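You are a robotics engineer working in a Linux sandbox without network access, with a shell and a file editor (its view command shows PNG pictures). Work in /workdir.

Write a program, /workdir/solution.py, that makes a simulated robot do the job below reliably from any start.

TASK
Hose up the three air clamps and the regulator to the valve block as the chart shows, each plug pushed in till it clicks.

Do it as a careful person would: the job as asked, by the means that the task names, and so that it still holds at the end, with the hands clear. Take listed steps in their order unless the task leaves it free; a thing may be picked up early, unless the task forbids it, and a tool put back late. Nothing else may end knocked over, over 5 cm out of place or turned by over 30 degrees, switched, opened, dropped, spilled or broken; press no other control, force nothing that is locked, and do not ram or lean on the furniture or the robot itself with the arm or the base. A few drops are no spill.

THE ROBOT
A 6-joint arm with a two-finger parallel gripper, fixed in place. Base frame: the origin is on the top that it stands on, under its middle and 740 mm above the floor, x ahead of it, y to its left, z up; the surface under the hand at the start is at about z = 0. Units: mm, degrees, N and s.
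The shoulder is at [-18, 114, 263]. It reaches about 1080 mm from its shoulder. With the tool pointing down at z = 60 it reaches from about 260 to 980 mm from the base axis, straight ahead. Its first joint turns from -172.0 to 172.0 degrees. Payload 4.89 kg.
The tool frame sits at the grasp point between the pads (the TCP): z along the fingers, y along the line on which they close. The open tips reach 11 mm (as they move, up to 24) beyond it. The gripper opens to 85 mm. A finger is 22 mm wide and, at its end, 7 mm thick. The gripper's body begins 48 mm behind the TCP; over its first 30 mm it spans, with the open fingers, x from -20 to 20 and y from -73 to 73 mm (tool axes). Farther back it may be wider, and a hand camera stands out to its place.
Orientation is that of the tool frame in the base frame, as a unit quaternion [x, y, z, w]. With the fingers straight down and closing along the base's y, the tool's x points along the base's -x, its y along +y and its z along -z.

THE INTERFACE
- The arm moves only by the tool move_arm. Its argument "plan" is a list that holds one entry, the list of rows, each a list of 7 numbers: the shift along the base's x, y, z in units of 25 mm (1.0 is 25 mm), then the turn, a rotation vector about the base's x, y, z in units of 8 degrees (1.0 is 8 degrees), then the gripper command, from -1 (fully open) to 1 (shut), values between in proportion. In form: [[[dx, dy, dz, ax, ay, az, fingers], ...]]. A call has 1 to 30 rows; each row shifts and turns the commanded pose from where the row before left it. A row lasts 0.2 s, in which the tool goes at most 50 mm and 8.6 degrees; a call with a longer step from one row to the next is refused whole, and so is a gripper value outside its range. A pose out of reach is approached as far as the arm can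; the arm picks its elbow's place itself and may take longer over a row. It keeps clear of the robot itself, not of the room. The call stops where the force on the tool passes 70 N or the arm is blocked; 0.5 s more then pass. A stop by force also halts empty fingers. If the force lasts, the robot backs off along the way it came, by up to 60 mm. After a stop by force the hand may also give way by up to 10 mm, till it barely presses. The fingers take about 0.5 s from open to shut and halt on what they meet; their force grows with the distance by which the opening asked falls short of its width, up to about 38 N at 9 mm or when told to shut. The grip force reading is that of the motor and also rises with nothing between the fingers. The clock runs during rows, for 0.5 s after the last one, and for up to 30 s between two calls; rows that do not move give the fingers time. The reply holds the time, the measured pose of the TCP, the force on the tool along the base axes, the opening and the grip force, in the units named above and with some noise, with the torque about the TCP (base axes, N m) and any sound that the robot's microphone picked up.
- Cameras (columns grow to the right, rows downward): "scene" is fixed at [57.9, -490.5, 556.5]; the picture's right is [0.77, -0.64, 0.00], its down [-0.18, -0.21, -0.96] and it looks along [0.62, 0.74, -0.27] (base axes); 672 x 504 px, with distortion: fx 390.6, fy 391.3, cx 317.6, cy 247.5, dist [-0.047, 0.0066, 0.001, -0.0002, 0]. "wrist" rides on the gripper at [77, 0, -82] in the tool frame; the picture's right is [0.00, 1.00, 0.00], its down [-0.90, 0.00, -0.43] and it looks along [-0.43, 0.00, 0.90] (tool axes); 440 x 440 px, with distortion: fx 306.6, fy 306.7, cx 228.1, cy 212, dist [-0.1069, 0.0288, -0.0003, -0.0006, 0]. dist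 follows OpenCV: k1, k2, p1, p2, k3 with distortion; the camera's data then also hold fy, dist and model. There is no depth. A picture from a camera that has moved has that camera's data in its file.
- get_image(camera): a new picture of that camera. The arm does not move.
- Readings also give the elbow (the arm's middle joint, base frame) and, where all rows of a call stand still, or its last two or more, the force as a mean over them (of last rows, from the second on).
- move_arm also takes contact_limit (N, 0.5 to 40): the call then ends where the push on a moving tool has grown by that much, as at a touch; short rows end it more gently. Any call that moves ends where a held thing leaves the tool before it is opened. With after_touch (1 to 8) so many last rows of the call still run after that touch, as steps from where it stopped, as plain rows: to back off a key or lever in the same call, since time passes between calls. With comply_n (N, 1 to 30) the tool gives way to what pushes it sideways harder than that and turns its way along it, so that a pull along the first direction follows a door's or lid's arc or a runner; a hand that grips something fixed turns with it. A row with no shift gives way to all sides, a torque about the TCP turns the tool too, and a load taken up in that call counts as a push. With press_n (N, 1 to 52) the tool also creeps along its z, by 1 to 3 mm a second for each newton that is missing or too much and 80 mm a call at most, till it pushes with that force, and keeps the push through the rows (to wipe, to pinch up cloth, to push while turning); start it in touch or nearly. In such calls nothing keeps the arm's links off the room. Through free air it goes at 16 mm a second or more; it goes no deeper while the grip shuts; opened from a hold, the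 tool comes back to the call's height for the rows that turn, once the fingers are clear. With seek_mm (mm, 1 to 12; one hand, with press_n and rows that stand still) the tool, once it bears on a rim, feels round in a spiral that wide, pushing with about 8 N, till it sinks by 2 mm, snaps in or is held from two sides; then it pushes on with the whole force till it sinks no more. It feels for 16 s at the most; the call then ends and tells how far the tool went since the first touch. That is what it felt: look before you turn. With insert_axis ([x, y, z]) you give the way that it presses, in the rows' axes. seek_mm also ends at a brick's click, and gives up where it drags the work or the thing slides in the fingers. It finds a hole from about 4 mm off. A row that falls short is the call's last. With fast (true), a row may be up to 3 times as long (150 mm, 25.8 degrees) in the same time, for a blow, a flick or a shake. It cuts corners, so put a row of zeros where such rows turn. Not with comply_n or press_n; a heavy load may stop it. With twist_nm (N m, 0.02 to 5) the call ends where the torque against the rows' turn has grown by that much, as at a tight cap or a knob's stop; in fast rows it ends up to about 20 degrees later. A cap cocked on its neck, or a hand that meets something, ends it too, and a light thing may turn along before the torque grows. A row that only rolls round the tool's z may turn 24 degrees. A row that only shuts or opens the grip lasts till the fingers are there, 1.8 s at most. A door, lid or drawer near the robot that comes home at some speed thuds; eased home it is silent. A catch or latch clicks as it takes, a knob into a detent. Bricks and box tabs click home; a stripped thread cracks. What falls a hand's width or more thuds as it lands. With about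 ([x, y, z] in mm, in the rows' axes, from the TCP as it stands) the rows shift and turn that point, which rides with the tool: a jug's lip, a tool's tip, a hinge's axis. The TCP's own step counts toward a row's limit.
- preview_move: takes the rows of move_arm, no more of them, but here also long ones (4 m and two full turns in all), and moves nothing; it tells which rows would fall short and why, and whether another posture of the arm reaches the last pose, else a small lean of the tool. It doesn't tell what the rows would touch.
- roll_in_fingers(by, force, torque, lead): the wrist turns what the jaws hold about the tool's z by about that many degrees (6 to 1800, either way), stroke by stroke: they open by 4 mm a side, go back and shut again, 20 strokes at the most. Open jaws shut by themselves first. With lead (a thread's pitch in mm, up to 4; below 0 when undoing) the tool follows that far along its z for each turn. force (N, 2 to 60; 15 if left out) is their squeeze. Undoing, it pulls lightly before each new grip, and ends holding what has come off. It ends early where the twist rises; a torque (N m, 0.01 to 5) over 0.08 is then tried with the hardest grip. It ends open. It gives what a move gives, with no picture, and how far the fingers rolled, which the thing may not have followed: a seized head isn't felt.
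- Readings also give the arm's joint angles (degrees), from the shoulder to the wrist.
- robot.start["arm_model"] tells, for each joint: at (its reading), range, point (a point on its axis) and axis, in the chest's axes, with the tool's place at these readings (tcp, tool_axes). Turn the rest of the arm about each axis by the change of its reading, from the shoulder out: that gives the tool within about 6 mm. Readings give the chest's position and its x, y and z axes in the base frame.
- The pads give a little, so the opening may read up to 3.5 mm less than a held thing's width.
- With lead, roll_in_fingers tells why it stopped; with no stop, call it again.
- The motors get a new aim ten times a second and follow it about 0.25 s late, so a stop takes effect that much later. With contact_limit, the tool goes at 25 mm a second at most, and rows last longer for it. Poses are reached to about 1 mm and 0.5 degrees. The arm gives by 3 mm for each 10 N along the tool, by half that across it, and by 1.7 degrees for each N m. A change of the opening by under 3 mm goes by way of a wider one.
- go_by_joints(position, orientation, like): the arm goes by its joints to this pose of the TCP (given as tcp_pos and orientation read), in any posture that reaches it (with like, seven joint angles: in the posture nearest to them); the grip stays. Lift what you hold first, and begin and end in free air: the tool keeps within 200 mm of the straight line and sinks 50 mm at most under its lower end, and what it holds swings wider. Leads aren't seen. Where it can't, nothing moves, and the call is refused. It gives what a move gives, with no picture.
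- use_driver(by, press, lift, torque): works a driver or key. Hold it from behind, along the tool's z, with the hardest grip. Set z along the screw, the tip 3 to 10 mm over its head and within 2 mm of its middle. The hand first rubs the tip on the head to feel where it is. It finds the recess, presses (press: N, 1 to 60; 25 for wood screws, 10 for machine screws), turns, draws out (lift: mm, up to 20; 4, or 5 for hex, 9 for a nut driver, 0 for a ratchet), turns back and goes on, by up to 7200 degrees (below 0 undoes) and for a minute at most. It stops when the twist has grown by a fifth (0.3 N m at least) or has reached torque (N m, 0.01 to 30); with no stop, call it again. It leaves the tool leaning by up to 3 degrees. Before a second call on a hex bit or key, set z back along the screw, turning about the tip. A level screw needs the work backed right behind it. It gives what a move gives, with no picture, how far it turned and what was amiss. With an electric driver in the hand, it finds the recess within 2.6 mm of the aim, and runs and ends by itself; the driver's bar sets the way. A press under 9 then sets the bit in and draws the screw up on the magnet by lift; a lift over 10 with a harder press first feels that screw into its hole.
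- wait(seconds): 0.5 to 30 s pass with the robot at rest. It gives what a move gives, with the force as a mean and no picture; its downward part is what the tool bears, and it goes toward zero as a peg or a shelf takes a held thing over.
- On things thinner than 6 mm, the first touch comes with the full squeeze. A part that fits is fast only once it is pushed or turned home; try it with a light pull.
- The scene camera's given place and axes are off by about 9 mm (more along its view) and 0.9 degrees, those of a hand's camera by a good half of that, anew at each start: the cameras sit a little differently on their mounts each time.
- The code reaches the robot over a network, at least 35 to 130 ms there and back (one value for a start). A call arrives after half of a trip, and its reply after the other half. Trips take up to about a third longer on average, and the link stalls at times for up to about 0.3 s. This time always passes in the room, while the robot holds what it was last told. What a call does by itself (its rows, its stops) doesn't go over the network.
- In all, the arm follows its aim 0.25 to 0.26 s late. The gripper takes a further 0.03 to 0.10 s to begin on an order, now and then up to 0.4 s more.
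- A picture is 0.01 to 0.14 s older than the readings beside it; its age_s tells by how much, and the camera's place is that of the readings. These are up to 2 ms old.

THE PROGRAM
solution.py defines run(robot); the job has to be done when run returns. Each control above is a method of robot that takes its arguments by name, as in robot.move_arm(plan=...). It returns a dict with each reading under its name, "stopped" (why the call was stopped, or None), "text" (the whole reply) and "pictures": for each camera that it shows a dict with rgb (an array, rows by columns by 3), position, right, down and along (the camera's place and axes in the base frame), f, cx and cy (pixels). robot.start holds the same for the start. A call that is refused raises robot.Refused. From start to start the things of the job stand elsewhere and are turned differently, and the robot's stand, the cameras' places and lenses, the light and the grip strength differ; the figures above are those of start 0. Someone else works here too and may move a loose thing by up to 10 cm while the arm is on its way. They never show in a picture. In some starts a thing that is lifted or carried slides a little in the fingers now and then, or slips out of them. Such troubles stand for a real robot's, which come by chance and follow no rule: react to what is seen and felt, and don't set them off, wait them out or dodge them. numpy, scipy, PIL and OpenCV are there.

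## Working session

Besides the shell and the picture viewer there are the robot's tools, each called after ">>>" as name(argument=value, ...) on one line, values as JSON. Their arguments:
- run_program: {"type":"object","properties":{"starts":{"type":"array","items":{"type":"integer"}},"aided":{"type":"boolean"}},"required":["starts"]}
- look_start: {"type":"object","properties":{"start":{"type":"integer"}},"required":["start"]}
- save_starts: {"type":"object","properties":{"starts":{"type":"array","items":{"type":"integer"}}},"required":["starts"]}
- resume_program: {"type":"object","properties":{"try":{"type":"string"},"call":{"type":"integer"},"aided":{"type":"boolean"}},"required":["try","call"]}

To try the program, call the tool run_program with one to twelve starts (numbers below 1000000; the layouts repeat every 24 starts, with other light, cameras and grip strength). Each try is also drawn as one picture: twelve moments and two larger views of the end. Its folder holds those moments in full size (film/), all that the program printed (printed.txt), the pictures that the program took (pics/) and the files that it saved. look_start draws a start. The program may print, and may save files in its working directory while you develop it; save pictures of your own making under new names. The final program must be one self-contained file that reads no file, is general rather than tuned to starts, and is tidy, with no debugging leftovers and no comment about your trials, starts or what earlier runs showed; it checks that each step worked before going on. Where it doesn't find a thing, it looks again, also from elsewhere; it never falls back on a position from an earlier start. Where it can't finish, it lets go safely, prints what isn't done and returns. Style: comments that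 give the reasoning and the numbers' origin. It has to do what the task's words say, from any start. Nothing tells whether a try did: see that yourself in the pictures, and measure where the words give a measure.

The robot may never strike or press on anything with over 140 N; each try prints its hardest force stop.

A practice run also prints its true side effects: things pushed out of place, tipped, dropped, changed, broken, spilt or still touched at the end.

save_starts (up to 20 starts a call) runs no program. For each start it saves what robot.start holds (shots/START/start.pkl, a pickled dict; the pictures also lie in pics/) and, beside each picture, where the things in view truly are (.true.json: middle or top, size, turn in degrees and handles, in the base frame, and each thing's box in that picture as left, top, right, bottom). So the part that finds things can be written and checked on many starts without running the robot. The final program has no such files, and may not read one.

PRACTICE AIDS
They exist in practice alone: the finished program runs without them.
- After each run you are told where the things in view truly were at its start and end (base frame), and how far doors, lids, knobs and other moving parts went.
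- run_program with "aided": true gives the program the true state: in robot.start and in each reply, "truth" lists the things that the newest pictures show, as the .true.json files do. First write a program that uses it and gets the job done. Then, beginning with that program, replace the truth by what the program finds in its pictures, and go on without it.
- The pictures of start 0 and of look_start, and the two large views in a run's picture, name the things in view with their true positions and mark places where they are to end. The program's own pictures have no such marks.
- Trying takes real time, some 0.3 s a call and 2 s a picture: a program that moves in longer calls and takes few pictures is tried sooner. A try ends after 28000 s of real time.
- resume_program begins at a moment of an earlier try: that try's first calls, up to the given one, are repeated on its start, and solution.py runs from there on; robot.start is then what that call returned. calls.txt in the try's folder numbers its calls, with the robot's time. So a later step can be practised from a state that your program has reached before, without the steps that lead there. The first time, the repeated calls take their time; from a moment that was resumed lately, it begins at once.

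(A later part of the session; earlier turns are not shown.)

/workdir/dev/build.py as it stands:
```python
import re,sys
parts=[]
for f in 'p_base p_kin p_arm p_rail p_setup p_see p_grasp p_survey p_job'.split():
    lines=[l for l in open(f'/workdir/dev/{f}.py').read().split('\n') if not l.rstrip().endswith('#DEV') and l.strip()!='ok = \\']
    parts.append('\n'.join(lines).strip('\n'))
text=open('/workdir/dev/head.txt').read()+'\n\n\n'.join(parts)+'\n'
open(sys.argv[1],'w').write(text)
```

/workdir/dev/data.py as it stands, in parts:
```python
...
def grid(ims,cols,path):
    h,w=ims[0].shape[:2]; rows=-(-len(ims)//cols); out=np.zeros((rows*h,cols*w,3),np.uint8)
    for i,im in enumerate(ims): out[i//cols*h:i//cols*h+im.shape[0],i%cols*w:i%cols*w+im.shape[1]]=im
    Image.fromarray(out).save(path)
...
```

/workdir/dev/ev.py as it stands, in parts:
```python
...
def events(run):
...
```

View /workdir/dev/m1.png

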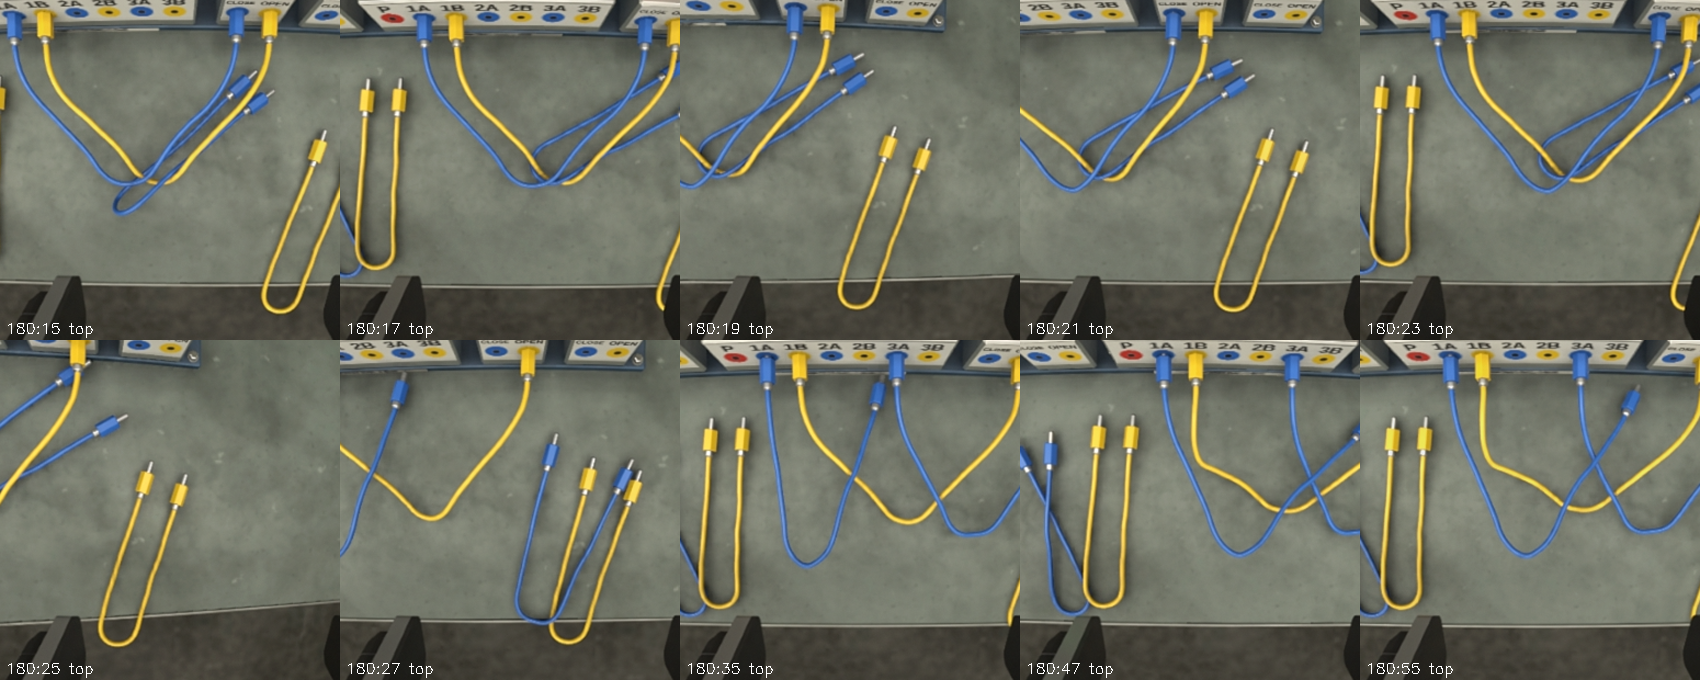

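```bash
cd /workdir/dev; python3 - <<'E'
from ev import *
ims=[]
for run,i,k in [('027_start180',19,2),('027_start180',19,1),('027_start180',25,2),('027_start185',91,2),('027_start185',91,1)]:
    v=events(run)['ev'][i][1][k]; ims.append(cv2.resize(v.rgb,(380,380)))
grid(ims,5,'m1.png')
E
python3 brief.py 027_start185 | cut -c1-210 | head -48
```

```text
== 027_start185

#0 s320 hose [b(362,-113,8), b(311,-132,28)]X0 2 pick b(362,-114,1) [body a-6 l45 o30 c4.0] h0.8 f0 w17.4 move lay [ 242. -193.] 29 1.8; 
#2 s315 hose [b(234,-189,45), b(304,-139,31)] 2 pick b(304,-138,33) [body a-6 l45 o30 c4.0] h0.8 f0 w16.9 move lay [ 360. -107.] 5 0.7; 
#4 s405 hose [b(237,-186,46), b(356,-109,8)] 2; 
#5 s16 hose [y(-2,-96,-6), y(45,-101,-7)] 2; #6 1A b(110,-60,0); 
#9 s146 mate (b(156,-54,-33), 39, 6) 113; #10 1B y(177,-146,46); #13 ORANGE OPEN y(244,-30,-20); #16 ORANGE CLOSE b(156,-54,-31); 
#19 s359 hose [b(186,-122,14), b(290,-115,-6|0.79)] 1 pick b(291,-116,-5) [body a-6 l45 o30 e[ 4. -4.] x[24. -4.] c5.3] h1.6 f1 w17.9 move lay [362. -83.] -14 0.8; #21 3A b(180,-124,32); 
#24 s290 mate (b(348,-46,-37), 11, 11) 80 pick b(348,-47,-37) [body a-6 l45 o30 slant e[-14. -19.] c2.2] h3.1 f9 w17.5 move lay [ 380. -166.] -71 3.1; #26 WHITE CLOSE b(400,-148,-72); 
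#29 s421 hose [y(474,-144,-118|0.83), y(478,-122,-99|0.79)]X0 1 options None None no grasp y(474,-144,-118|0.83) y(471,-145,-115) options [body! a8 l45 o23 c12.5] None afresh [bend a-208 l0 y19 r0.0 o32 z7 e[ 1
#33 s292 hose [y(432,-199,-148), y(477,-126,-106)]X1 2 pick y(476,-127,-103) [body a-5 l45 y10 r0 o35 e[-4. 0.] c5.9] h0.8 f1 w17.0 move lay [ 373. -198.] -92 5.1; 
#35 s418 hose [y(411,-195,-125), y(394,-210,-117)] 1 options [body a4 l10 y30 r0 o42 c14.6] None afresh [bend a-217 l25 y93 r0.0 o26 z4 e[-7. 4.] x[0. 0.] c6.6] 420 pick y(411,-195,-125) [bend a-217 l25 y93 r0.
#38 s292 hose [y(430,-219,-129), y(418,-232,-120)] 2 options None None no grasp y(430,-219,-129) y(428,-217,-128) options None None no grasp y(418,-232,-120) y(430,-218,-130); 
#41 s158 hose [y(431,-220,-132), y(419,-233,-121)] 2 afresh [bend a-215 l0 y94 r0.0 o26 z7 e[ 1. 14.] x[0. 0.] c14.4] 420 pick y(431,-220,-132) [bend a-215 l0 y94 r0.0 o26 z7 e[ 1. 14.] x[0. 0.] c14.4] h11.8 f3
#42 s480 hose [y(379,-236,-142), y(362,-246,-130)] 1 options None None no grasp y(379,-236,-142) y(378,-234,-139) options None None no grasp y(362,-246,-130) y(379,-235,-141); 
#45 s277 hose [y(379,-236,-140), y(362,-246,-132)] 2 afresh [bend a-215 l0 y92 r0.0 o26 z7 e[-8. 9.] x[0. 0.] c5.8] 420 pick y(379,-236,-140) [bend a-215 l0 y92 r0.0 o26 z7 e[-8. 9.] x[0. 0.] c5.8] h6.9 f1 w0.2
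#47 s223 hose [y(395,-262,-143), y(380,-272,-133)] 2 options None None no grasp y(395,-262,-143) y(394,-260,-142) options None None no grasp y(380,-272,-133) y(394,-260,-142); #50 same; 
#53 s303 hose [y(394,-262,-143), y(380,-272,-133)] 2 afresh [bend a-213 l0 y96 r0.0 o26 z7 e[-11. 12.] x[0. 0.] c10.1] 420 pick y(394,-262,-143) [bend a-213 l0 y96 r0.0 o26 z7 e[-11. 12.] x[0. 0.] c10.1] h8.3 f
#55 s-51 hose [y(-2,-96,-7), y(45,-101,-8)] 1 afresh [bend a-214 l0 y-89 r0.0 o26 c4.3] 420 pick y(-2,-96,-7) [bend a-214 l0 y-89 r0.0 o26 c4.3] h1.4 f1 w5.5 move laid [ 415. -316. 21.]; 
#56 s480 hose [y(334,-116,20), y(492,-105,-16)] 2 pick y(334,-118,17) [body a8 l45 y-10 r0 o35 e[ 1. -4.] c7.3] h1.3 f1 w16.3 move lay [ 390. -108.] 5 0.7 stopped [ 387. -136. 41.] [-1. 4. -0.]; 
#58 s419 hose [y(388,-113,4), y(490,-113,-10)] 3 afresh [bend a-213 l25 y-95 r0.0 o26 c6.3] 420 pick y(388,-113,4) [bend a-213 l25 y-95 r0.0 o26 c6.3] h0.3 f1 w5.3 move laid [ 422. -318. 20.]; 
#59 s361 hose [y(326,-221,43|0.81), y(449,-148,18)] 2 pick y(324,-222,28|0.80) [body a-8 l35 y10 r0 o35 c1.5] h0.9 f1 w17.4 3B r0 False| False home True; #63 WHITE OPEN y(396,-141,-61); 
#66 s7 hose [y(248,-204,142)] 1; 
#67 s-44 hose [y(241,-202,141,z19)] 1; 
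#68 s76 hose [y(247,-204,143)] 1; 
#69 s16 hose [y(248,-204,142)] 1; 
#70 s-144 hose None 0; 
#71 s176 hose [y(246,-204,147), y(384,-168,-118,z19)]X0 1 afresh None 10 pick y(245,-204,149,z14) [body a1 l45 o30 z7 c4.7] h5.1 f1 w15.4 move lay [ 6. -84.] 60 42.3; 
#73 s278 hose [y(382,-172,-104), y(90,-125,61)] 1 afresh [bend a-266 l0 y9 r0.0 o32 e[-5. -8.] x[0. 0.] c14.4] 10 pick y(382,-172,-104) [bend a-266 l0 y9 r0.0 o32 e[-5. -8.] x[0. 0.] c14.4] h13.9 f2 w32.0 MISS 
#75 s170 hose [y(388,-176,-110), y(94,-126,62)] 1 afresh [bend a-261 l0 y105 r0.0 o26 e[-1. -8.] x[0. 0.] c20.7] 10 pick y(380,-174,-108,z14) [body a1 l45 y10 r0 o35 z7 c5.4] h5.9 f1 w16.5 move lay [ 148. -200.
#77 s296 hose [y(91,-125,58), y(343,-221,-130)]X0 1 afresh [bend a-238 l0 y16 r0.0 o32 c9.0] 10 pick y(91,-125,58) [bend a-238 l0 y16 r0.0 o32 c9.0] h5.7 f2 w5.6 move stopped [ 331. -206. 98.] [-1. 4. -2.] laid
#78 s16 hose [y(100,-129,62)] 2; 
#79 s-134 hose [y(104,-129,62)] 1 pick y(98,-130,59) [body a-11 l45 y-20 r0 o39 e[ 3. -3.] x[ 3. -15.] c8.6] h1.1 f1 w17.0 move stopped [ 120. -156. 44.] [-1. 3. -1.]; 
#81 s480 hose [y(362,-204,-108)] 1; 
#82 s244 hose [y(112,-190,86), y(362,-204,-108)]X0 1 afresh None 10 pick y(114,-190,86) [body a-6 l45 o28 c4.5] h0.6 f1 w16.7 move lay [-24. -70.] 53 39.2; 
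#84 s175 hose [y(357,-192,-99), y(59,-118,53)] 1 afresh [bend a-280 l0 y-0 r0.0 o32 e[-8. 1.] x[0. 0.] c6.9] 10 pick y(357,-192,-99) [bend a-280 l0 y-0 r0.0 o32 e[-8. 1.] x[0. 0.] c6.9] h10.4 f1 w5.3 move stopp
#85 s76 hose [y(362,-195,-104), y(82,-135,57)] 2 afresh [bend a-262 l0 y7 r0.0 o32 e[-7. 9.] x[0. 0.] c7.0] 10 pick y(362,-195,-104) [bend a-262 l0 y7 r0.0 o32 e[-7. 9.] x[0. 0.] c7.0] h9.4 f2 w0.2 MISS move; 
#87 s228 hose [y(366,-202,-106), y(94,-153,64|0.75)] 2 afresh [bend a-247 l0 y12 r0.0 o32 e[ 4. -0.] x[0. 0.] c10.5] 10 pick y(366,-202,-106) [bend a-247 l0 y12 r0.0 o32 e[ 4. -0.] x[0. 0.] c10.5] h1.1 f0 w5.9 
#88 s-144 hose [y(100,-167,72)] 1 pick y(95,-167,73) [body a-6 l45 o30 e[-1. -4.] c5.2] h0.5 f1 w16.9 move lay [ -36. -111.] 42 1.5 stopped [ -19. -120. 24.] [ 4. 1. -0.]; 
#90 s351 hose [y(359,-192,-104), y(66,-137,56|0.78)] 1 afresh [bend a-269 l0 y10 r0.0 o32 c9.1] 10 pick y(359,-192,-104) [bend a-269 l0 y10 r0.0 o32 c9.1] h0.1 f0 w7.9 move stopped [ 81. -153. 86.] [-2. 3. -3.]
#91 s-86 hose [b(-116,-152,9), b(-54,-144,8,z31|0.84)] 2 afresh [bend a-215 l0 y87 r0.0 o26 e[4. 0.] x[0. 0.] c6.4] -90 pick b(-116,-152,9) [bend a-215 l0 y87 r0.0 o26 e[4. 0.] x[0. 0.] c6.4] h1.7 f1 w5.6 move 
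#104 s360 reseat 10 1.5 True ['snap', 'snap'] 13; 
#105 s360; 
#106 s150 reseat 4 3.0 True ['snap', 'snap'] 13; 
#107 s150; 
#108 s-80; 
#109 s16 hose [y(108,-196,90)] 1; 
#110 s-44 hose [y(109,-196,92)] 1; 
```

```bash
cd /workdir/dev; wc -l p_*.py head.txt build.py; cat p_job.py
```

```text
  110 p_arm.py
  145 p_base.py
  210 p_grasp.py
  631 p_job.py
   37 p_kin.py
  110 p_rail.py
  232 p_see.py
   71 p_setup.py
  169 p_survey.py
    7 head.txt
    7 build.py
 1729 total
from p_survey import *  #DEV
import pickle, copy, os  #DEV
LOG = {'ev': [], 'states': [], 'calls': 0}  #DEV
def note(*a):  #DEV
    def slim(v):  #DEV
        v = copy.copy(v); v.__dict__.pop('tints', None); return v  #DEV
    a = (a[0], [slim(v) for v in a[1]] if isinstance(a[1], list) else slim(a[1])) + a[2:]  #DEV
    os.makedirs('ev', exist_ok=True); pickle.dump(a, open(f"ev/{len(LOG['ev'])}.pkl", 'wb')); LOG['ev'].append(None)  #DEV
def save():  #DEV
    pickle.dump(LOG, open('log.pkl', 'wb'))  #DEV

CARRY = 68.0  # the fingers' lowest edge on the way to a port: the held plug clears those at 59
PULL_LIMIT = 7.0  # N; a plug comes out of its port at about 9
DANGLE = 330.0  # a hose held by its bend reaches down 261 mm, and has to clear those that are in
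AWKWARD = 11  # a grasp's cost; a free plug's is 0, that of one wedged between two others about this
PROUD = 1.2  # a plug that is home is seen within 1 mm of the face


@dataclass
class Errand:
    """A loose plug and the port that it is for."""

    plug: Plug
    span: tuple
    port: int
    hose: Hose = None  # None if the other end is in already
    plug_in: bool = True  # else it is only to be laid in a better place

    def other(self):
        return sum(self.span) - self.port


class Job:
    def __init__(self, robot):
        self.arm = Arm(robot)
        self.plugged = set()
        self.clicked = set()
        self.floor = 1.0  # the bench's height as the fingers feel it, in the rail's frame
        self.spoilt = []  # grasps that came to nothing
        self.balked = []  # plugs for which no grasp was found
        self.last_seen = {}  # where to look next for each span's hose
        self.rail, self.spans, self.core, self.centre = None, [], [], 0.0

    def set_up(self):
        self.rail = calibrate(self.arm, locate_rail(self.arm))
        self.spans = read_chart(self.arm, self.rail)
        self.core = sorted(sorted(self.spans, key=lambda span: sum(a < span[1] and span[0] < b for a, b in self.spans))[-2:])
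        self.centre = PORT_U[np.ravel(self.core)].mean()
        LOG.update(rail=self.rail, mount=self.arm.mount, start=dict(self.arm.robot.start, pictures=None))  #DEV

    def done(self):
        return [span for span in self.spans if set(span) <= self.plugged]

    def inner(self, span):
        return min(span, key=lambda port: abs(PORT_U[port] - self.centre))

    def lane(self, span):
        """Where the hose for a span is expected: they are shared out evenly along the rail."""
        rank = sorted(self.spans, key=lambda each: PORT_U[list(each)].mean()).index(span)
        return np.linspace(PORT_U[0], PORT_U[-1], len(self.spans))[rank]

    def setbacks(self):
        return len(self.spoilt) + len(self.balked)

    def overhead(self, span):
        """The spans that hang over the bench, or will before this one's turn comes."""
        return set(self.done() + self.core * (span not in self.core)) - {span}

    # Moving among the hoses

    def corner(self):
        """Where the fingers' lowest edge is: (u, n, height over the bench)."""
        place, turn = self.arm.pose()
        return self.rail.local(place + turn.apply(FINGER_CORNER)) - self.floor * UP

    def slacken(self):
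        """After a stop, follow the pull on the hand a little way; without one, draw back from the rail."""
        pull = self.arm.force() * [1, 1, 0] - 2 * self.rail.n
        print('  stopped', self.corner().round(), self.rail.local(self.rail.origin + self.arm.force()).round())  #DEV
        self.arm.shift(10 * pull / np.linalg.norm(pull), step=5, contact_limit=PULL_LIMIT)
        return pull

    def withdraw(self):
        """Take the empty fingers out from among the hoses along their own length, which scoops none up.
        If a hose holds them from behind, they go on straight up."""
        back = self.arm.aim[1].apply([0, 0, -1])
        way = back / max(back[2], 0.5) if back @ self.rail.n < 0 else UP
        for limit in (4, 4, 4, PULL_LIMIT, 20):
            if self.corner()[2] > CARRY - 3 or self.arm.shift((CARRY - self.corner()[2]) * way, step=5, contact_limit=limit):
                return
            if self.slacken() @ way < 0:
                way = UP

    def rise(self, height=130):
        """Up to where the hand can turn freely, and back from the ports."""
        self.withdraw()
        _, n, z = self.corner()
        if z < height:
            self.arm.shift((height - z) * UP - np.clip(n + 45, 0, 15) * self.rail.n, step=20)

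    # Looking

    def survey(self, u):
        """Look the bench over round `u`, and put right what is known of the ports in view."""
        self.rise()
        survey = Survey(self.rail, look_down(self.arm, self.rail, u))
        gaps = {port: survey.gap(port) for port in range(len(PORTS)) if survey.shows(port)}
        before = set(self.plugged)  #DEV
        self.plugged = (self.plugged - set(gaps)) | {port for port, gap in gaps.items() if gap is not None}
        self.clicked &= self.plugged
        survey.tethers = [port for span in self.spans for port in span if set(span) & self.plugged == {port}]
        survey.gaps = gaps
        print(f"#{len(LOG['ev'])} c{LOG['calls']} t{self.arm.reply['clock']:.0f} survey {u:.0f}", *[f'LOST {p}' for p in before - self.plugged], *[f"gap{p}={gaps.get(p)}" for p in self.plugged - self.clicked])  #DEV
        note('top', survey.views, set(self.plugged)); LOG['states'].append((LOG['calls'], set(self.plugged), self.floor))  #DEV
        return survey

    def inspect(self, plug, behind):
        """The bench round a plug from three near views and the plug on it, or None if it is not there."""
        rail, angle = self.rail, np.clip(plug.angle, -35, 35)
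        ahead, right = heading(rail.yaw + angle), heading(rail.yaw + angle - 90)
        for lean, roll in product((45, 35, 25, 10, 0), (0, -10, -20, 10, 20)):
            # With the camera 200 mm over the plug, the open fingers stay above the hanging hoses.
            eye = rail.at(*plug.at(-behind), 215)
            poses = [turned(camera_pose(eye + shift, rail.yaw + angle, lean), eye * [1, 1, 0], roll * ahead)
                     for shift in (0, -40 * right - 22 * ahead, 40 * right - 22 * ahead)]
            if self.arm.reaches(*poses, bent=15) and all(room(rail, (), pose, 85) > 5 for pose in poses):
                break
        else:
            return None
        views = []
        for pose in poses[::-1]:
            self.arm.go(pose, opening=85, rest=2)
            views.insert(0, self.arm.look())
        best, sharpest = None, 0
        for height in AXIS_HEIGHT + np.array([0, 7, 14, 21, 28, 36, 44]):
            bench = Bench(rail, views, height)
            for found in bench.plugs(plug.colour, plug.place):
                sharpness = bench.sharpness(found) + found.score / 2 - np.linalg.norm(found.place - plug.place) / 100
                if sharpness > sharpest + 0.03:
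                    best, sharpest = (bench, found), sharpness
            if sharpest > 1.28:
                break
        note('hover', views, plug, best and best[1], set(self.plugged))  #DEV
        return best

    def find_grasp(self, errand, survey):
        """Look closely at the plug and plan how to take it. If that is dear, its tube may serve."""
        arm, plug = self.arm, errand.plug
        keep_out = [(a, b) for a, b in self.done() if not a < errand.port < b or not errand.plug_in and errand.span not in self.core]
        outward = np.sign(PORT_U[list(errand.span)].mean() - self.centre)
        leans = [lean for lean in (45, 35, 25) if errand.plug_in and self.port_roll(errand.port, lean) is not None]
        balks = sum(np.linalg.norm(other.place - plug.place) < 20 for other in self.balked)
        seen = self.inspect(plug, (5, 50, -30)[balks % 3])
        grasp = seen and plan_grasp(arm, self.plugged, *seen, leans, self.spoilt, keep_out, outward)
        # A plug that is not in the near views may have been moved, so the survey is only trusted the second time.
        if (seen or balks) and not (grasp and grasp.cost < AWKWARD):
            pinches = [replace(each, cost=each.cost + max([0] + [depth_under(span, each.place) / 3 for span in keep_out])) for each in survey.pinches(plug)]
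            pinch = best_grasp(arm, self.plugged, pinches, self.spoilt, hanging(survey.levels[0]))
            print('  options', grasp, pinch)  #DEV
            grasp = min(filter(None, (grasp, pinch)), key=lambda each: each.cost, default=None)
        if not grasp:
            print('  no grasp', plug, seen and seen[1])  #DEV
            self.balked.append(plug)
        return grasp

    # Taking and laying down

    def height_of(self, grasp):
        return (self.arm.pose()[0] - grasp.pose(self.floor)[0])[2]

    def holding(self, grasp):
        return self.arm.reply["opening"] > (13 if grasp.part == "body" else 3.5)

    def pick(self, grasp):
        """Carry out a grasp and raise the plug over the lying ones. False if it came up empty."""
        arm, raised, parting = self.arm, grasp.raised, any(grasp.entry != grasp.back)
        openings = WEDGE_OPENINGS if grasp.tight else (grasp.opening,)

        def pose(height, offset=0.0):
            return grasp.pose(self.floor + height, offset)

        arm.go(pose(HOVER + 10, grasp.entry), opening=0 if parting else openings[0], rest=3)
        down = arm.go(pose(SKIM + raised, grasp.entry), step=5, contact_limit=12)
        if down and parting:
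            down = arm.go(pose(SKIM + raised, grasp.back), step=5, contact_limit=PULL_LIMIT)
            arm.fingers(openings[0] * down)
        if down and grasp.tight:
            # The fingers ride down the plug's flanks under a light push and shove the neighbour off as they open.
            arm.go(pose(raised + 5), step=1.5, contact_limit=2.5)
            for opening in openings[1:]:
                aside = 1.5 * heading(self.rail.yaw + grasp.angle + 90)
                place, turn = arm.aim
                arm.go(*[(place + side * aside, turn) for side in (0, 0, 1, -1, 1, -1, 0)], step=1.5, opening=opening, press_n=4, insert_axis=[0, 0, -1])
                print(f'  wedge {self.height_of(grasp):.1f} f{np.linalg.norm(arm.force()):.0f}', end='')  #DEV
            arm.relax(-UP)
            arm.shift(0.8 * UP * (self.height_of(grasp) < 1), rest=1)
        elif down and grasp.part == "bend":
            arm.go(pose(raised + 0.8), step=2, contact_limit=5)
        elif down and (raised or grasp.back.any()):
            arm.go(pose(max(raised - 2, 0.8)), step=2, contact_limit=8)
        elif down and arm.go(pose(6), step=3, contact_limit=12):
            arm.go(pose(-4), step=1, contact_limit=4)
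            if abs(self.height_of(grasp)) < 2 and not grasp.roll:
                self.floor += self.height_of(grasp) / 2
                arm.shift(0.8 * UP, rest=1)
            else:
                # Hoses that lean on the fingers can feel like the bench.
                arm.go(pose(0.8), step=1.5, contact_limit=8)
        grasp.height = self.height_of(grasp)
        f = arm.force()  #DEV
        low = down and grasp.height < raised + 11
        if low:
            arm.fingers(0, 4)
        width = arm.reply["opening"]
        # The body is 17 mm across its corners and 15 across its flats; stem and tube are 8.
        held = low and (13.5 < width < 20 if grasp.part == "body" else 3.5 < width < 13)
        grasp.final = grasp.final and grasp.height < 3 and width < 18.2
        print("  pick", grasp.plug, grasp, f"h{grasp.height:.1f} f{np.linalg.norm(f):.0f} w{width}", '' if held else 'MISS', '' if grasp.final else 'move')  #DEV
        clear = max(SKIM + raised, grasp.height)
        if held:
            arm.go(pose(clear, grasp.back), step=5, contact_limit=PULL_LIMIT)
            return self.holding(grasp)
        note('miss', arm.look())  #DEV
        self.spoilt.append(grasp)
        if low:
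            arm.fingers(max(grasp.opening, width + 5))
        if down and grasp.entry.any():
            arm.go(pose(clear, grasp.back), pose(clear, grasp.entry), step=5, contact_limit=PULL_LIMIT)
        return False

    def lift(self, grasp):
        """Take the held plug up past the hanging hoses, and out from under the plugged ones."""
        way_out = grasp.way_out
        if any(abs(PORT_U[port] - grasp.plug.at(20)[0]) < 35 for port in self.plugged):
            way_out = way_out - [0, max(0, grasp.plug.at(STEM_TIP)[1] + way_out[1] + 42)]
        return self.arm.go(*(grasp.pose(self.floor + height, way_out) for height in (SKIM + 4, CARRY)), step=5, contact_limit=PULL_LIMIT)

    def resting_places(self, errand, survey, by_tube=False, draped=False):
        """Places, headings and costs for a plug that is to lie in the open, and to go to its port
        from there without twisting its hose or hooking it round another."""
        plug, hose, side = errand.plug, errand.hose, np.sign(errand.port - errand.other())
        places = plug.place + patch(range(-240, 241, 8), range(-120, 121, 8))
        places = places[(places[:, 1] < -45) & (places[:, 1] > -200) & (places[:, 0] > -260)]
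        costs = np.linalg.norm(places - plug.place, axis=1) / 100 + np.maximum(places[:, 0] - 420, 0) / 15
        if hose is None:
            # The plugged leg runs straight back for 235 mm; the free one swings round its end.
            leg = places - (PORT_U[errand.other()], -235)
            angles = np.degrees(np.arctan2(-leg[:, 0], leg[:, 1]))
            costs += abs(np.linalg.norm(leg, axis=1) - 215) / 8 + abs(leg[:, 0] - 165 * side) / 25
        else:
            bend = plug.at(-215) if hose.course is None else hose.bend()
            leg = places - bend
            angles = 0.6 * np.degrees(np.arctan2(-leg[:, 0], leg[:, 1]))
            costs += np.maximum(places[:, 1] + 80, 0) / 30 + np.maximum(200 - np.linalg.norm(leg, axis=1), 0) / 30
            for partner in hose.plugs:
                if partner is not plug and (not by_tube or hose.upper is plug):
                    apart = side * leg @ flat(bearing(partner.place - bend) - 180)
                    # A U that is spread round a neighbour's plugs sweeps them along later.
                    costs += np.maximum(50 - apart, 0) / 6 + np.maximum(apart - 70, 0) / 10 * (errand.span in self.core)
            if errand.span not in self.core and errand.port != self.inner(errand.span):
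                costs += np.maximum(175 - side * (places[:, 0] - PORT_U[errand.other()]), 0) / 8
        for span in self.overhead(errand.span):
            depths = depth_under(span, places)
            free = span[0] < errand.port < span[1] and errand.span in self.core
            if span in self.done() and depth_under(span, plug.place) > 35 * (not free) and (free or not by_tube) and not draped:
                costs += np.maximum(20 - depths, 0) / 5
< truncated lines 280-365 >
...      """The least roll about the plug with which the arm gets to the port, or None."""
        for roll in (0, -5, -10, -15, -20, -25, -30, 10, 20):
            poses = [self.port_pose(port, lean, roll, gap, lift) for gap, lift in [(8, 0), (-15, 0), (12, 25)]]
            if self.arm.reaches(*poses[:2]) and self.arm.reaches(poses[2], bent=18) and room(self.rail, self.plugged - {port}, poses[1], 24) > -1:
                return roll
        return None

    def push(self, *poses, **options):
        """Press along the port's axis. True if the plug clicked."""
        heard = len(self.arm.sounds)
        self.arm.go(*poses, insert_axis=[float(x) for x in self.rail.n], **options)
        return any("snap" in sound for sound in self.arm.sounds[heard:])

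    def press_home(self, port, regrips=(0, 6)):
        """For a stem that is in its port but has not clicked: rock it in, then with a new grip further back."""
        arm, rail = self.arm, self.rail
        for regrip in regrips:
            if regrip:
                arm.relax(rail.n)
                arm.fingers(24)
                arm.shift(-regrip * rail.n, step=3, rest=1)
                arm.fingers(0, 4)
            here = arm.aim
            rocking = [turned(here, rail.port(port), 2.5 * way) for way in (UP, rail.u, -UP, -rail.u)]
            if self.push(*rocking, here, step=2, rest=8, press_n=30):
                return True
        return False

    def insert(self, grasp, port):
        """Carry the held plug to the port and push it home. False if it did not click."""
        arm, rail = self.arm, self.rail
        roll = self.port_roll(port, grasp.lean)
        above, before = (self.port_pose(port, grasp.lean, roll, gap, lift) for gap, lift in [(12, 25), (8, 0)])
        if not (self.lift(grasp) and arm.go(above, step=5, contact_limit=PULL_LIMIT) and arm.go(before, step=5, rest=2, contact_limit=12)):
            print('  carry stopped', str(arm.reply['stopped'])[11:60], self.corner().round()); note('stuck', arm.look())  #DEV
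            return False
        view, expected = arm.look(), np.array([PORT_U[port], -8 - STEM_TIP])
        seen = Bench(rail, [view], PORT_HEIGHT).refine(Plug(PORT_COLOUR[port], expected, 0))
        miss = seen.place - expected
        note('hand', view, port, seen)  #DEV
        msg = f"  {PORT_NAME[port]} r{roll} seen {miss.round(1)} {seen.angle:.0f} s{seen.score:.2f} f{np.linalg.norm(arm.force()):.1f}"  #DEV
        if seen.score < 0.4 or not self.holding(grasp):
            print(msg, 'BAD')  #DEV
            return False
        # The pads centre the plug better than the picture shows it; only its place along them is read.
        touching, turn = arm.aim[0] + (8 - miss[1]) * rail.n + (grasp.height - 0.8) * UP, arm.aim[1]
        for seek in ({}, {"seek_mm": 5}, {"seek_mm": 9}):
            arm.go((touching - 4 * rail.n, turn), step=5, rest=1)
            clicked = self.push(rest=18, press_n=20, **seek) or bool(seek) and self.push(rest=18, press_n=20)
            # Without a click, a stem that still bears on the face shows under 6 mm of give.
            entered = (arm.pose()[0] - touching) @ rail.n > 8
            msg += f" | {(rail.local(arm.pose()[0]) - rail.local(touching)).round(1)} {clicked}"  #DEV
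            if entered and not clicked:
                clicked = self.press_home(port)
                msg += f" home {clicked}"  #DEV
            arm.relax(rail.n)
            if clicked or not self.holding(grasp):
                break
            note('stuck', arm.look())  #DEV
            arm.shift(((touching - arm.pose()[0]) @ rail.n - 6) * rail.n, step=3, contact_limit=15)
            if entered:
                break
        print(msg)  #DEV
        if clicked:
            arm.fingers(25)
            self.plugged.add(port)
            self.clicked.add(port)
        return clicked

    def reseat(self, port, gap):
        """Grip a plug that is in its port, but perhaps not home, and push it."""
        arm = self.arm
        lean = next((lean for lean in (45, 35, 25) if self.port_roll(port, lean) is not None), 45)
        above, at = (self.port_pose(port, lean, self.port_roll(port, lean) or 0, gap + HEX_HALF_LENGTH - STEM_TIP, lift) for lift in (40, 0))
        arm.go((above[0] + 60 * UP - 20 * self.rail.n, above[1]), above, opening=26, rest=1)
        if arm.go(at, step=3, contact_limit=12):
            arm.fingers(0, 4)
            if arm.reply["opening"] > 13:
                # One that is still latched goes home without a click, so the next look has to tell.
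                if not self.push(rest=12, press_n=20):
                    self.press_home(port, regrips=(0,))
                self.clicked.add(port)
                arm.relax(self.rail.n)
            arm.fingers(25)
        print('  reseat', port, gap, port in self.clicked, arm.sounds[-2:], len(arm.sounds))  #DEV
        self.rise()

    # The whole job

    def bring(self, errand, survey):
        """Take a plug to its port or, if it cannot be gripped well enough for that, to a better place.
        False if there is no way to grip it."""
        grasp = self.find_grasp(errand, survey)
        # Among hanging hoses an awkward grasp does more harm than laying the whole hose afresh.
        awkward = grasp and not grasp.final and grasp.cost > AWKWARD and errand.hose and self.done()
        if awkward and self.lay_afresh(errand.span, errand.hose, survey):
            return True
        if grasp and self.pick(grasp):
            if grasp.final:
                if self.insert(grasp, errand.port):
                    return True
                self.spoilt.append(grasp)
                if self.holding(grasp) and self.corner()[2] > SKIM + 10:
                    self.arm.shift((CARRY - self.corner()[2]) * UP - 25 * self.rail.n, step=5, contact_limit=PULL_LIMIT)
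            if self.holding(grasp):
                self.lay_down(errand, grasp, survey)
        return bool(grasp)

    def find_hose(self, span, attempt):
        """A survey, and in it the loose hose that is to serve this span (or None). Later attempts
        look from other sides and reach further afield."""
        lane, aside = self.lane(span), (0, -60, 60, 0, -160, 160, 0, -60, 60, 0, -350, 350)[attempt % 12]
        survey = self.survey(np.clip(self.last_seen.pop(span, lane) + aside, -260, 480))
        hoses = [(abs(hose.place()[0] - lane) + 60 * (2 - len(hose.plugs)), hose) for hose in survey.hoses(PORT_COLOUR[span[0]])]
        off_lane, hose = min(hoses, key=lambda each: each[0], default=(np.inf, None))
        print('  hose', hose, len(hoses))  #DEV
        if off_lane > 150 + 30 * attempt:
            return survey, None
        self.last_seen[span] = survey.course(hose.plugs[0])[:, 0].mean()
        return survey, hose

    def preparation(self, hose, span, port):
        """The errand that has to come before this hose's first end goes to the port, or None."""
        other = sum(span) - port
        plug, mate = hose.plugs[::np.sign(other - port)]
        # A free end less than 140 mm aside would be drawn in under the plugs that are already in.
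        crowded = span not in self.core and (np.sign(other - port) * (mate.place[0] - PORT_U[port]) < 140
                                             or any(depth_under(each, mate.place) > -10 for each in self.overhead(span)))
        # A hose with crossed legs drags its free end along, unless the upper one is lifted across first.
        if hose.upper is plug and crowded:
            return Errand(plug, span, port, hose, False)
        if hose.upper is mate or crowded:
            return Errand(mate, span, other, hose, False)
        return None

    def clear_the_middle(self, span):
        """Uncross this span's hose and move it aside while nothing hangs over it yet."""
        inner = self.inner(span)
        for attempt in range(4):
            survey, hose = self.find_hose(span, attempt)
            if hose and len(hose.plugs) == 2:
                plug = hose.plugs[span.index(inner)]
                errand = self.preparation(hose, span, inner)
                if not errand and (hose.upper or any(depth_under(each, plug.place) > 15 for each in self.core)):
                    errand = Errand(plug, span, inner, hose, False)
                    # This move is only a help, and none if it heaps the plug on others.
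                    if self.resting_places(errand, survey)[2].min() > 7:
                        return
                if not errand or not self.bring(errand, survey):
                    return
            elif attempt:
                return

    def misplaced(self, hose, span):
        """Whether the hose is far from its lane, rests on the hanging hoses, or runs under them with
        both legs. One of those may then pass between the legs."""
        if hose.course is None or not self.done():
            return False
        depths = np.max([depth_under(each, hose.course) for each in self.done()], 0)
        caught = min(leg.max() for leg in np.array_split(depths, 2)) > 10 or max(plug.height for plug in hose.plugs) > 25
        return caught and depths[len(depths) // 2] < -20 or abs(hose.place()[0] - self.lane(span)) > 180

    def advance(self, hose, span, port, survey, prepare):
        """Take the next step towards getting one end of this hose into the port."""
        other = sum(span) - port
        errands = [Errand(hose.plugs[span.index(each)], span, each, hose, each == port) for each in (port, other)]
        before = prepare and self.preparation(hose, span, port)
        if before:
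            errands = [before, replace(errands[before.port == port], plug_in=False)]
        any(self.bring(errand, survey) for errand in errands)

    def first_end(self, span, port, either=False):
        """Get one end of a loose hose into this port; with `either`, into the other one if its plug
        is on top. A hose that holds things up is laid afresh."""
        setbacks = self.setbacks()
        for attempt in range(18):
            if set(span) & self.plugged:
                break
            survey, hose = self.find_hose(span, attempt)
            if not hose or set(span) & self.plugged:
                continue
            if attempt in (6, 12) or self.setbacks() > setbacks + 3 or self.misplaced(hose, span):
                setbacks = self.setbacks()
                if self.lay_afresh(span, hose, survey):
                    continue
            if len(hose.plugs) == 2:
                if either and hose.upper:
                    port = span[hose.plugs.index(hose.upper)]
                self.advance(hose, span, port, survey, prepare=attempt < 15)
            elif attempt > 1 and attempt % 2 == 0:
                # Moving the plug that is in sight may draw the hidden one out.
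                self.bring(Errand(hose.plugs[0], span, sum(span) - port, hose, False), survey)
        save()  #DEV

    def second_end(self, span):
        """Get the free end of a hose into its port."""
        balks = len(self.balked)
        for attempt in range(9):
            if len(set(span) & self.plugged) != 1 or len(self.balked) > balks + 3:
                break
            tether, port = span if span[0] in self.plugged else span[::-1]
            survey = self.survey(PORT_U[tether] + np.sign(port - tether) * (110, 50, 170)[attempt % 3])
            if tether in survey.tethers:
                plug, margin = survey.mate(tether)
                if plug and margin > max(12 - 3 * attempt, 3):
                    self.bring(Errand(plug, span, port), survey)
        save()  #DEV

    def connect_core(self):
        """Connect the two hoses in the middle. A plug lifted from inside a hanging hose to a port
        outside it would hook the two together, so both outermost ports are filled first."""
        left, right = self.core
        self.first_end(left, left[0])
        if not set(right) & self.plugged:
            survey = self.survey(PORT_U[left[0]] + 110)
            mate = left[0] in survey.tethers and survey.mate(left[0])[0]
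            # Where the two free ends would meet, there is room to bring the right hose's left plug over.
            crowded = mate and mate.place[0] > PORT_U[right[0]] + 68
            self.first_end(right, right[0 if crowded else 1], either=bool(crowded))
        for span in (right, left) if right[0] in self.plugged else (left, right):
            self.second_end(span)

    def check(self):
        """Look at every port, and push home any plug that stands proud or was not heard to click."""
        for u in (360, 150, -80):
            for pushes_left in (2, 1, 0):
                gaps = self.survey(u).gaps
                self.clicked -= {port for port, gap in gaps.items() if gap is None or gap > PROUD}
                doubtful = (self.plugged - self.clicked) & set(gaps)
                if not (doubtful and pushes_left):
                    break
                for port in doubtful:
                    self.reseat(port, gaps[port])

    def connect_all(self):
        """From the middle outwards, so that each hose is brought in over those that are in already."""
        offsets = {span: PORT_U[list(span)].mean() - self.centre for span in self.spans if span not in self.core}
        sides = [sorted((span for span in offsets if side * offsets[span] > 0), key=lambda span: abs(offsets[span])) for side in (1, -1)]
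        for spans in filter(None, sides):
            self.clear_the_middle(spans[0])
        for _ in range(3):
            self.connect_core()
            for span in sides[0] + sides[1]:
                earlier = self.done()
                self.first_end(span, self.inner(span))
                # An earlier hose that has lost an end meanwhile is seen to before more come over it.
                for each in [span] + earlier:
                    self.second_end(each)
            self.check()
            if len(self.clicked) == len(PORTS):
                return

    def leave(self):
        """Set down whatever is still held, and take the hand clear."""
        if self.rail:
            if self.arm.grip == 1 and self.arm.reply["opening"] > 3.5:
                self.arm.shift((1.5 - self.corner()[2]) * UP, step=4, contact_limit=8)
                self.arm.fingers(25)
            self.rise()

    def report(self):
        undone = [f"{PORT_NAME[a]} to {PORT_NAME[b]}" for a, b in self.spans if not {a, b} <= self.clicked]
        if not self.spans:
            print("Not done: no hose is connected.")
        elif undone:
            print("Not done:", ", ".join(undone))
        else:
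            print(f"All {len(self.spans)} hoses are connected as the chart shows, and every plug has clicked.")


def run(robot):
    job = Job(robot)
    try:
        job.set_up()
        job.connect_all()
    except (GiveUp, robot.Refused) as reason:
        print("Stopped early:", reason)
    job.leave()
    job.report()
    print('RESULT', len(job.clicked), job.arm.reply['clock'], [s for s in job.arm.sounds if s != 'snap'])  #DEV
```

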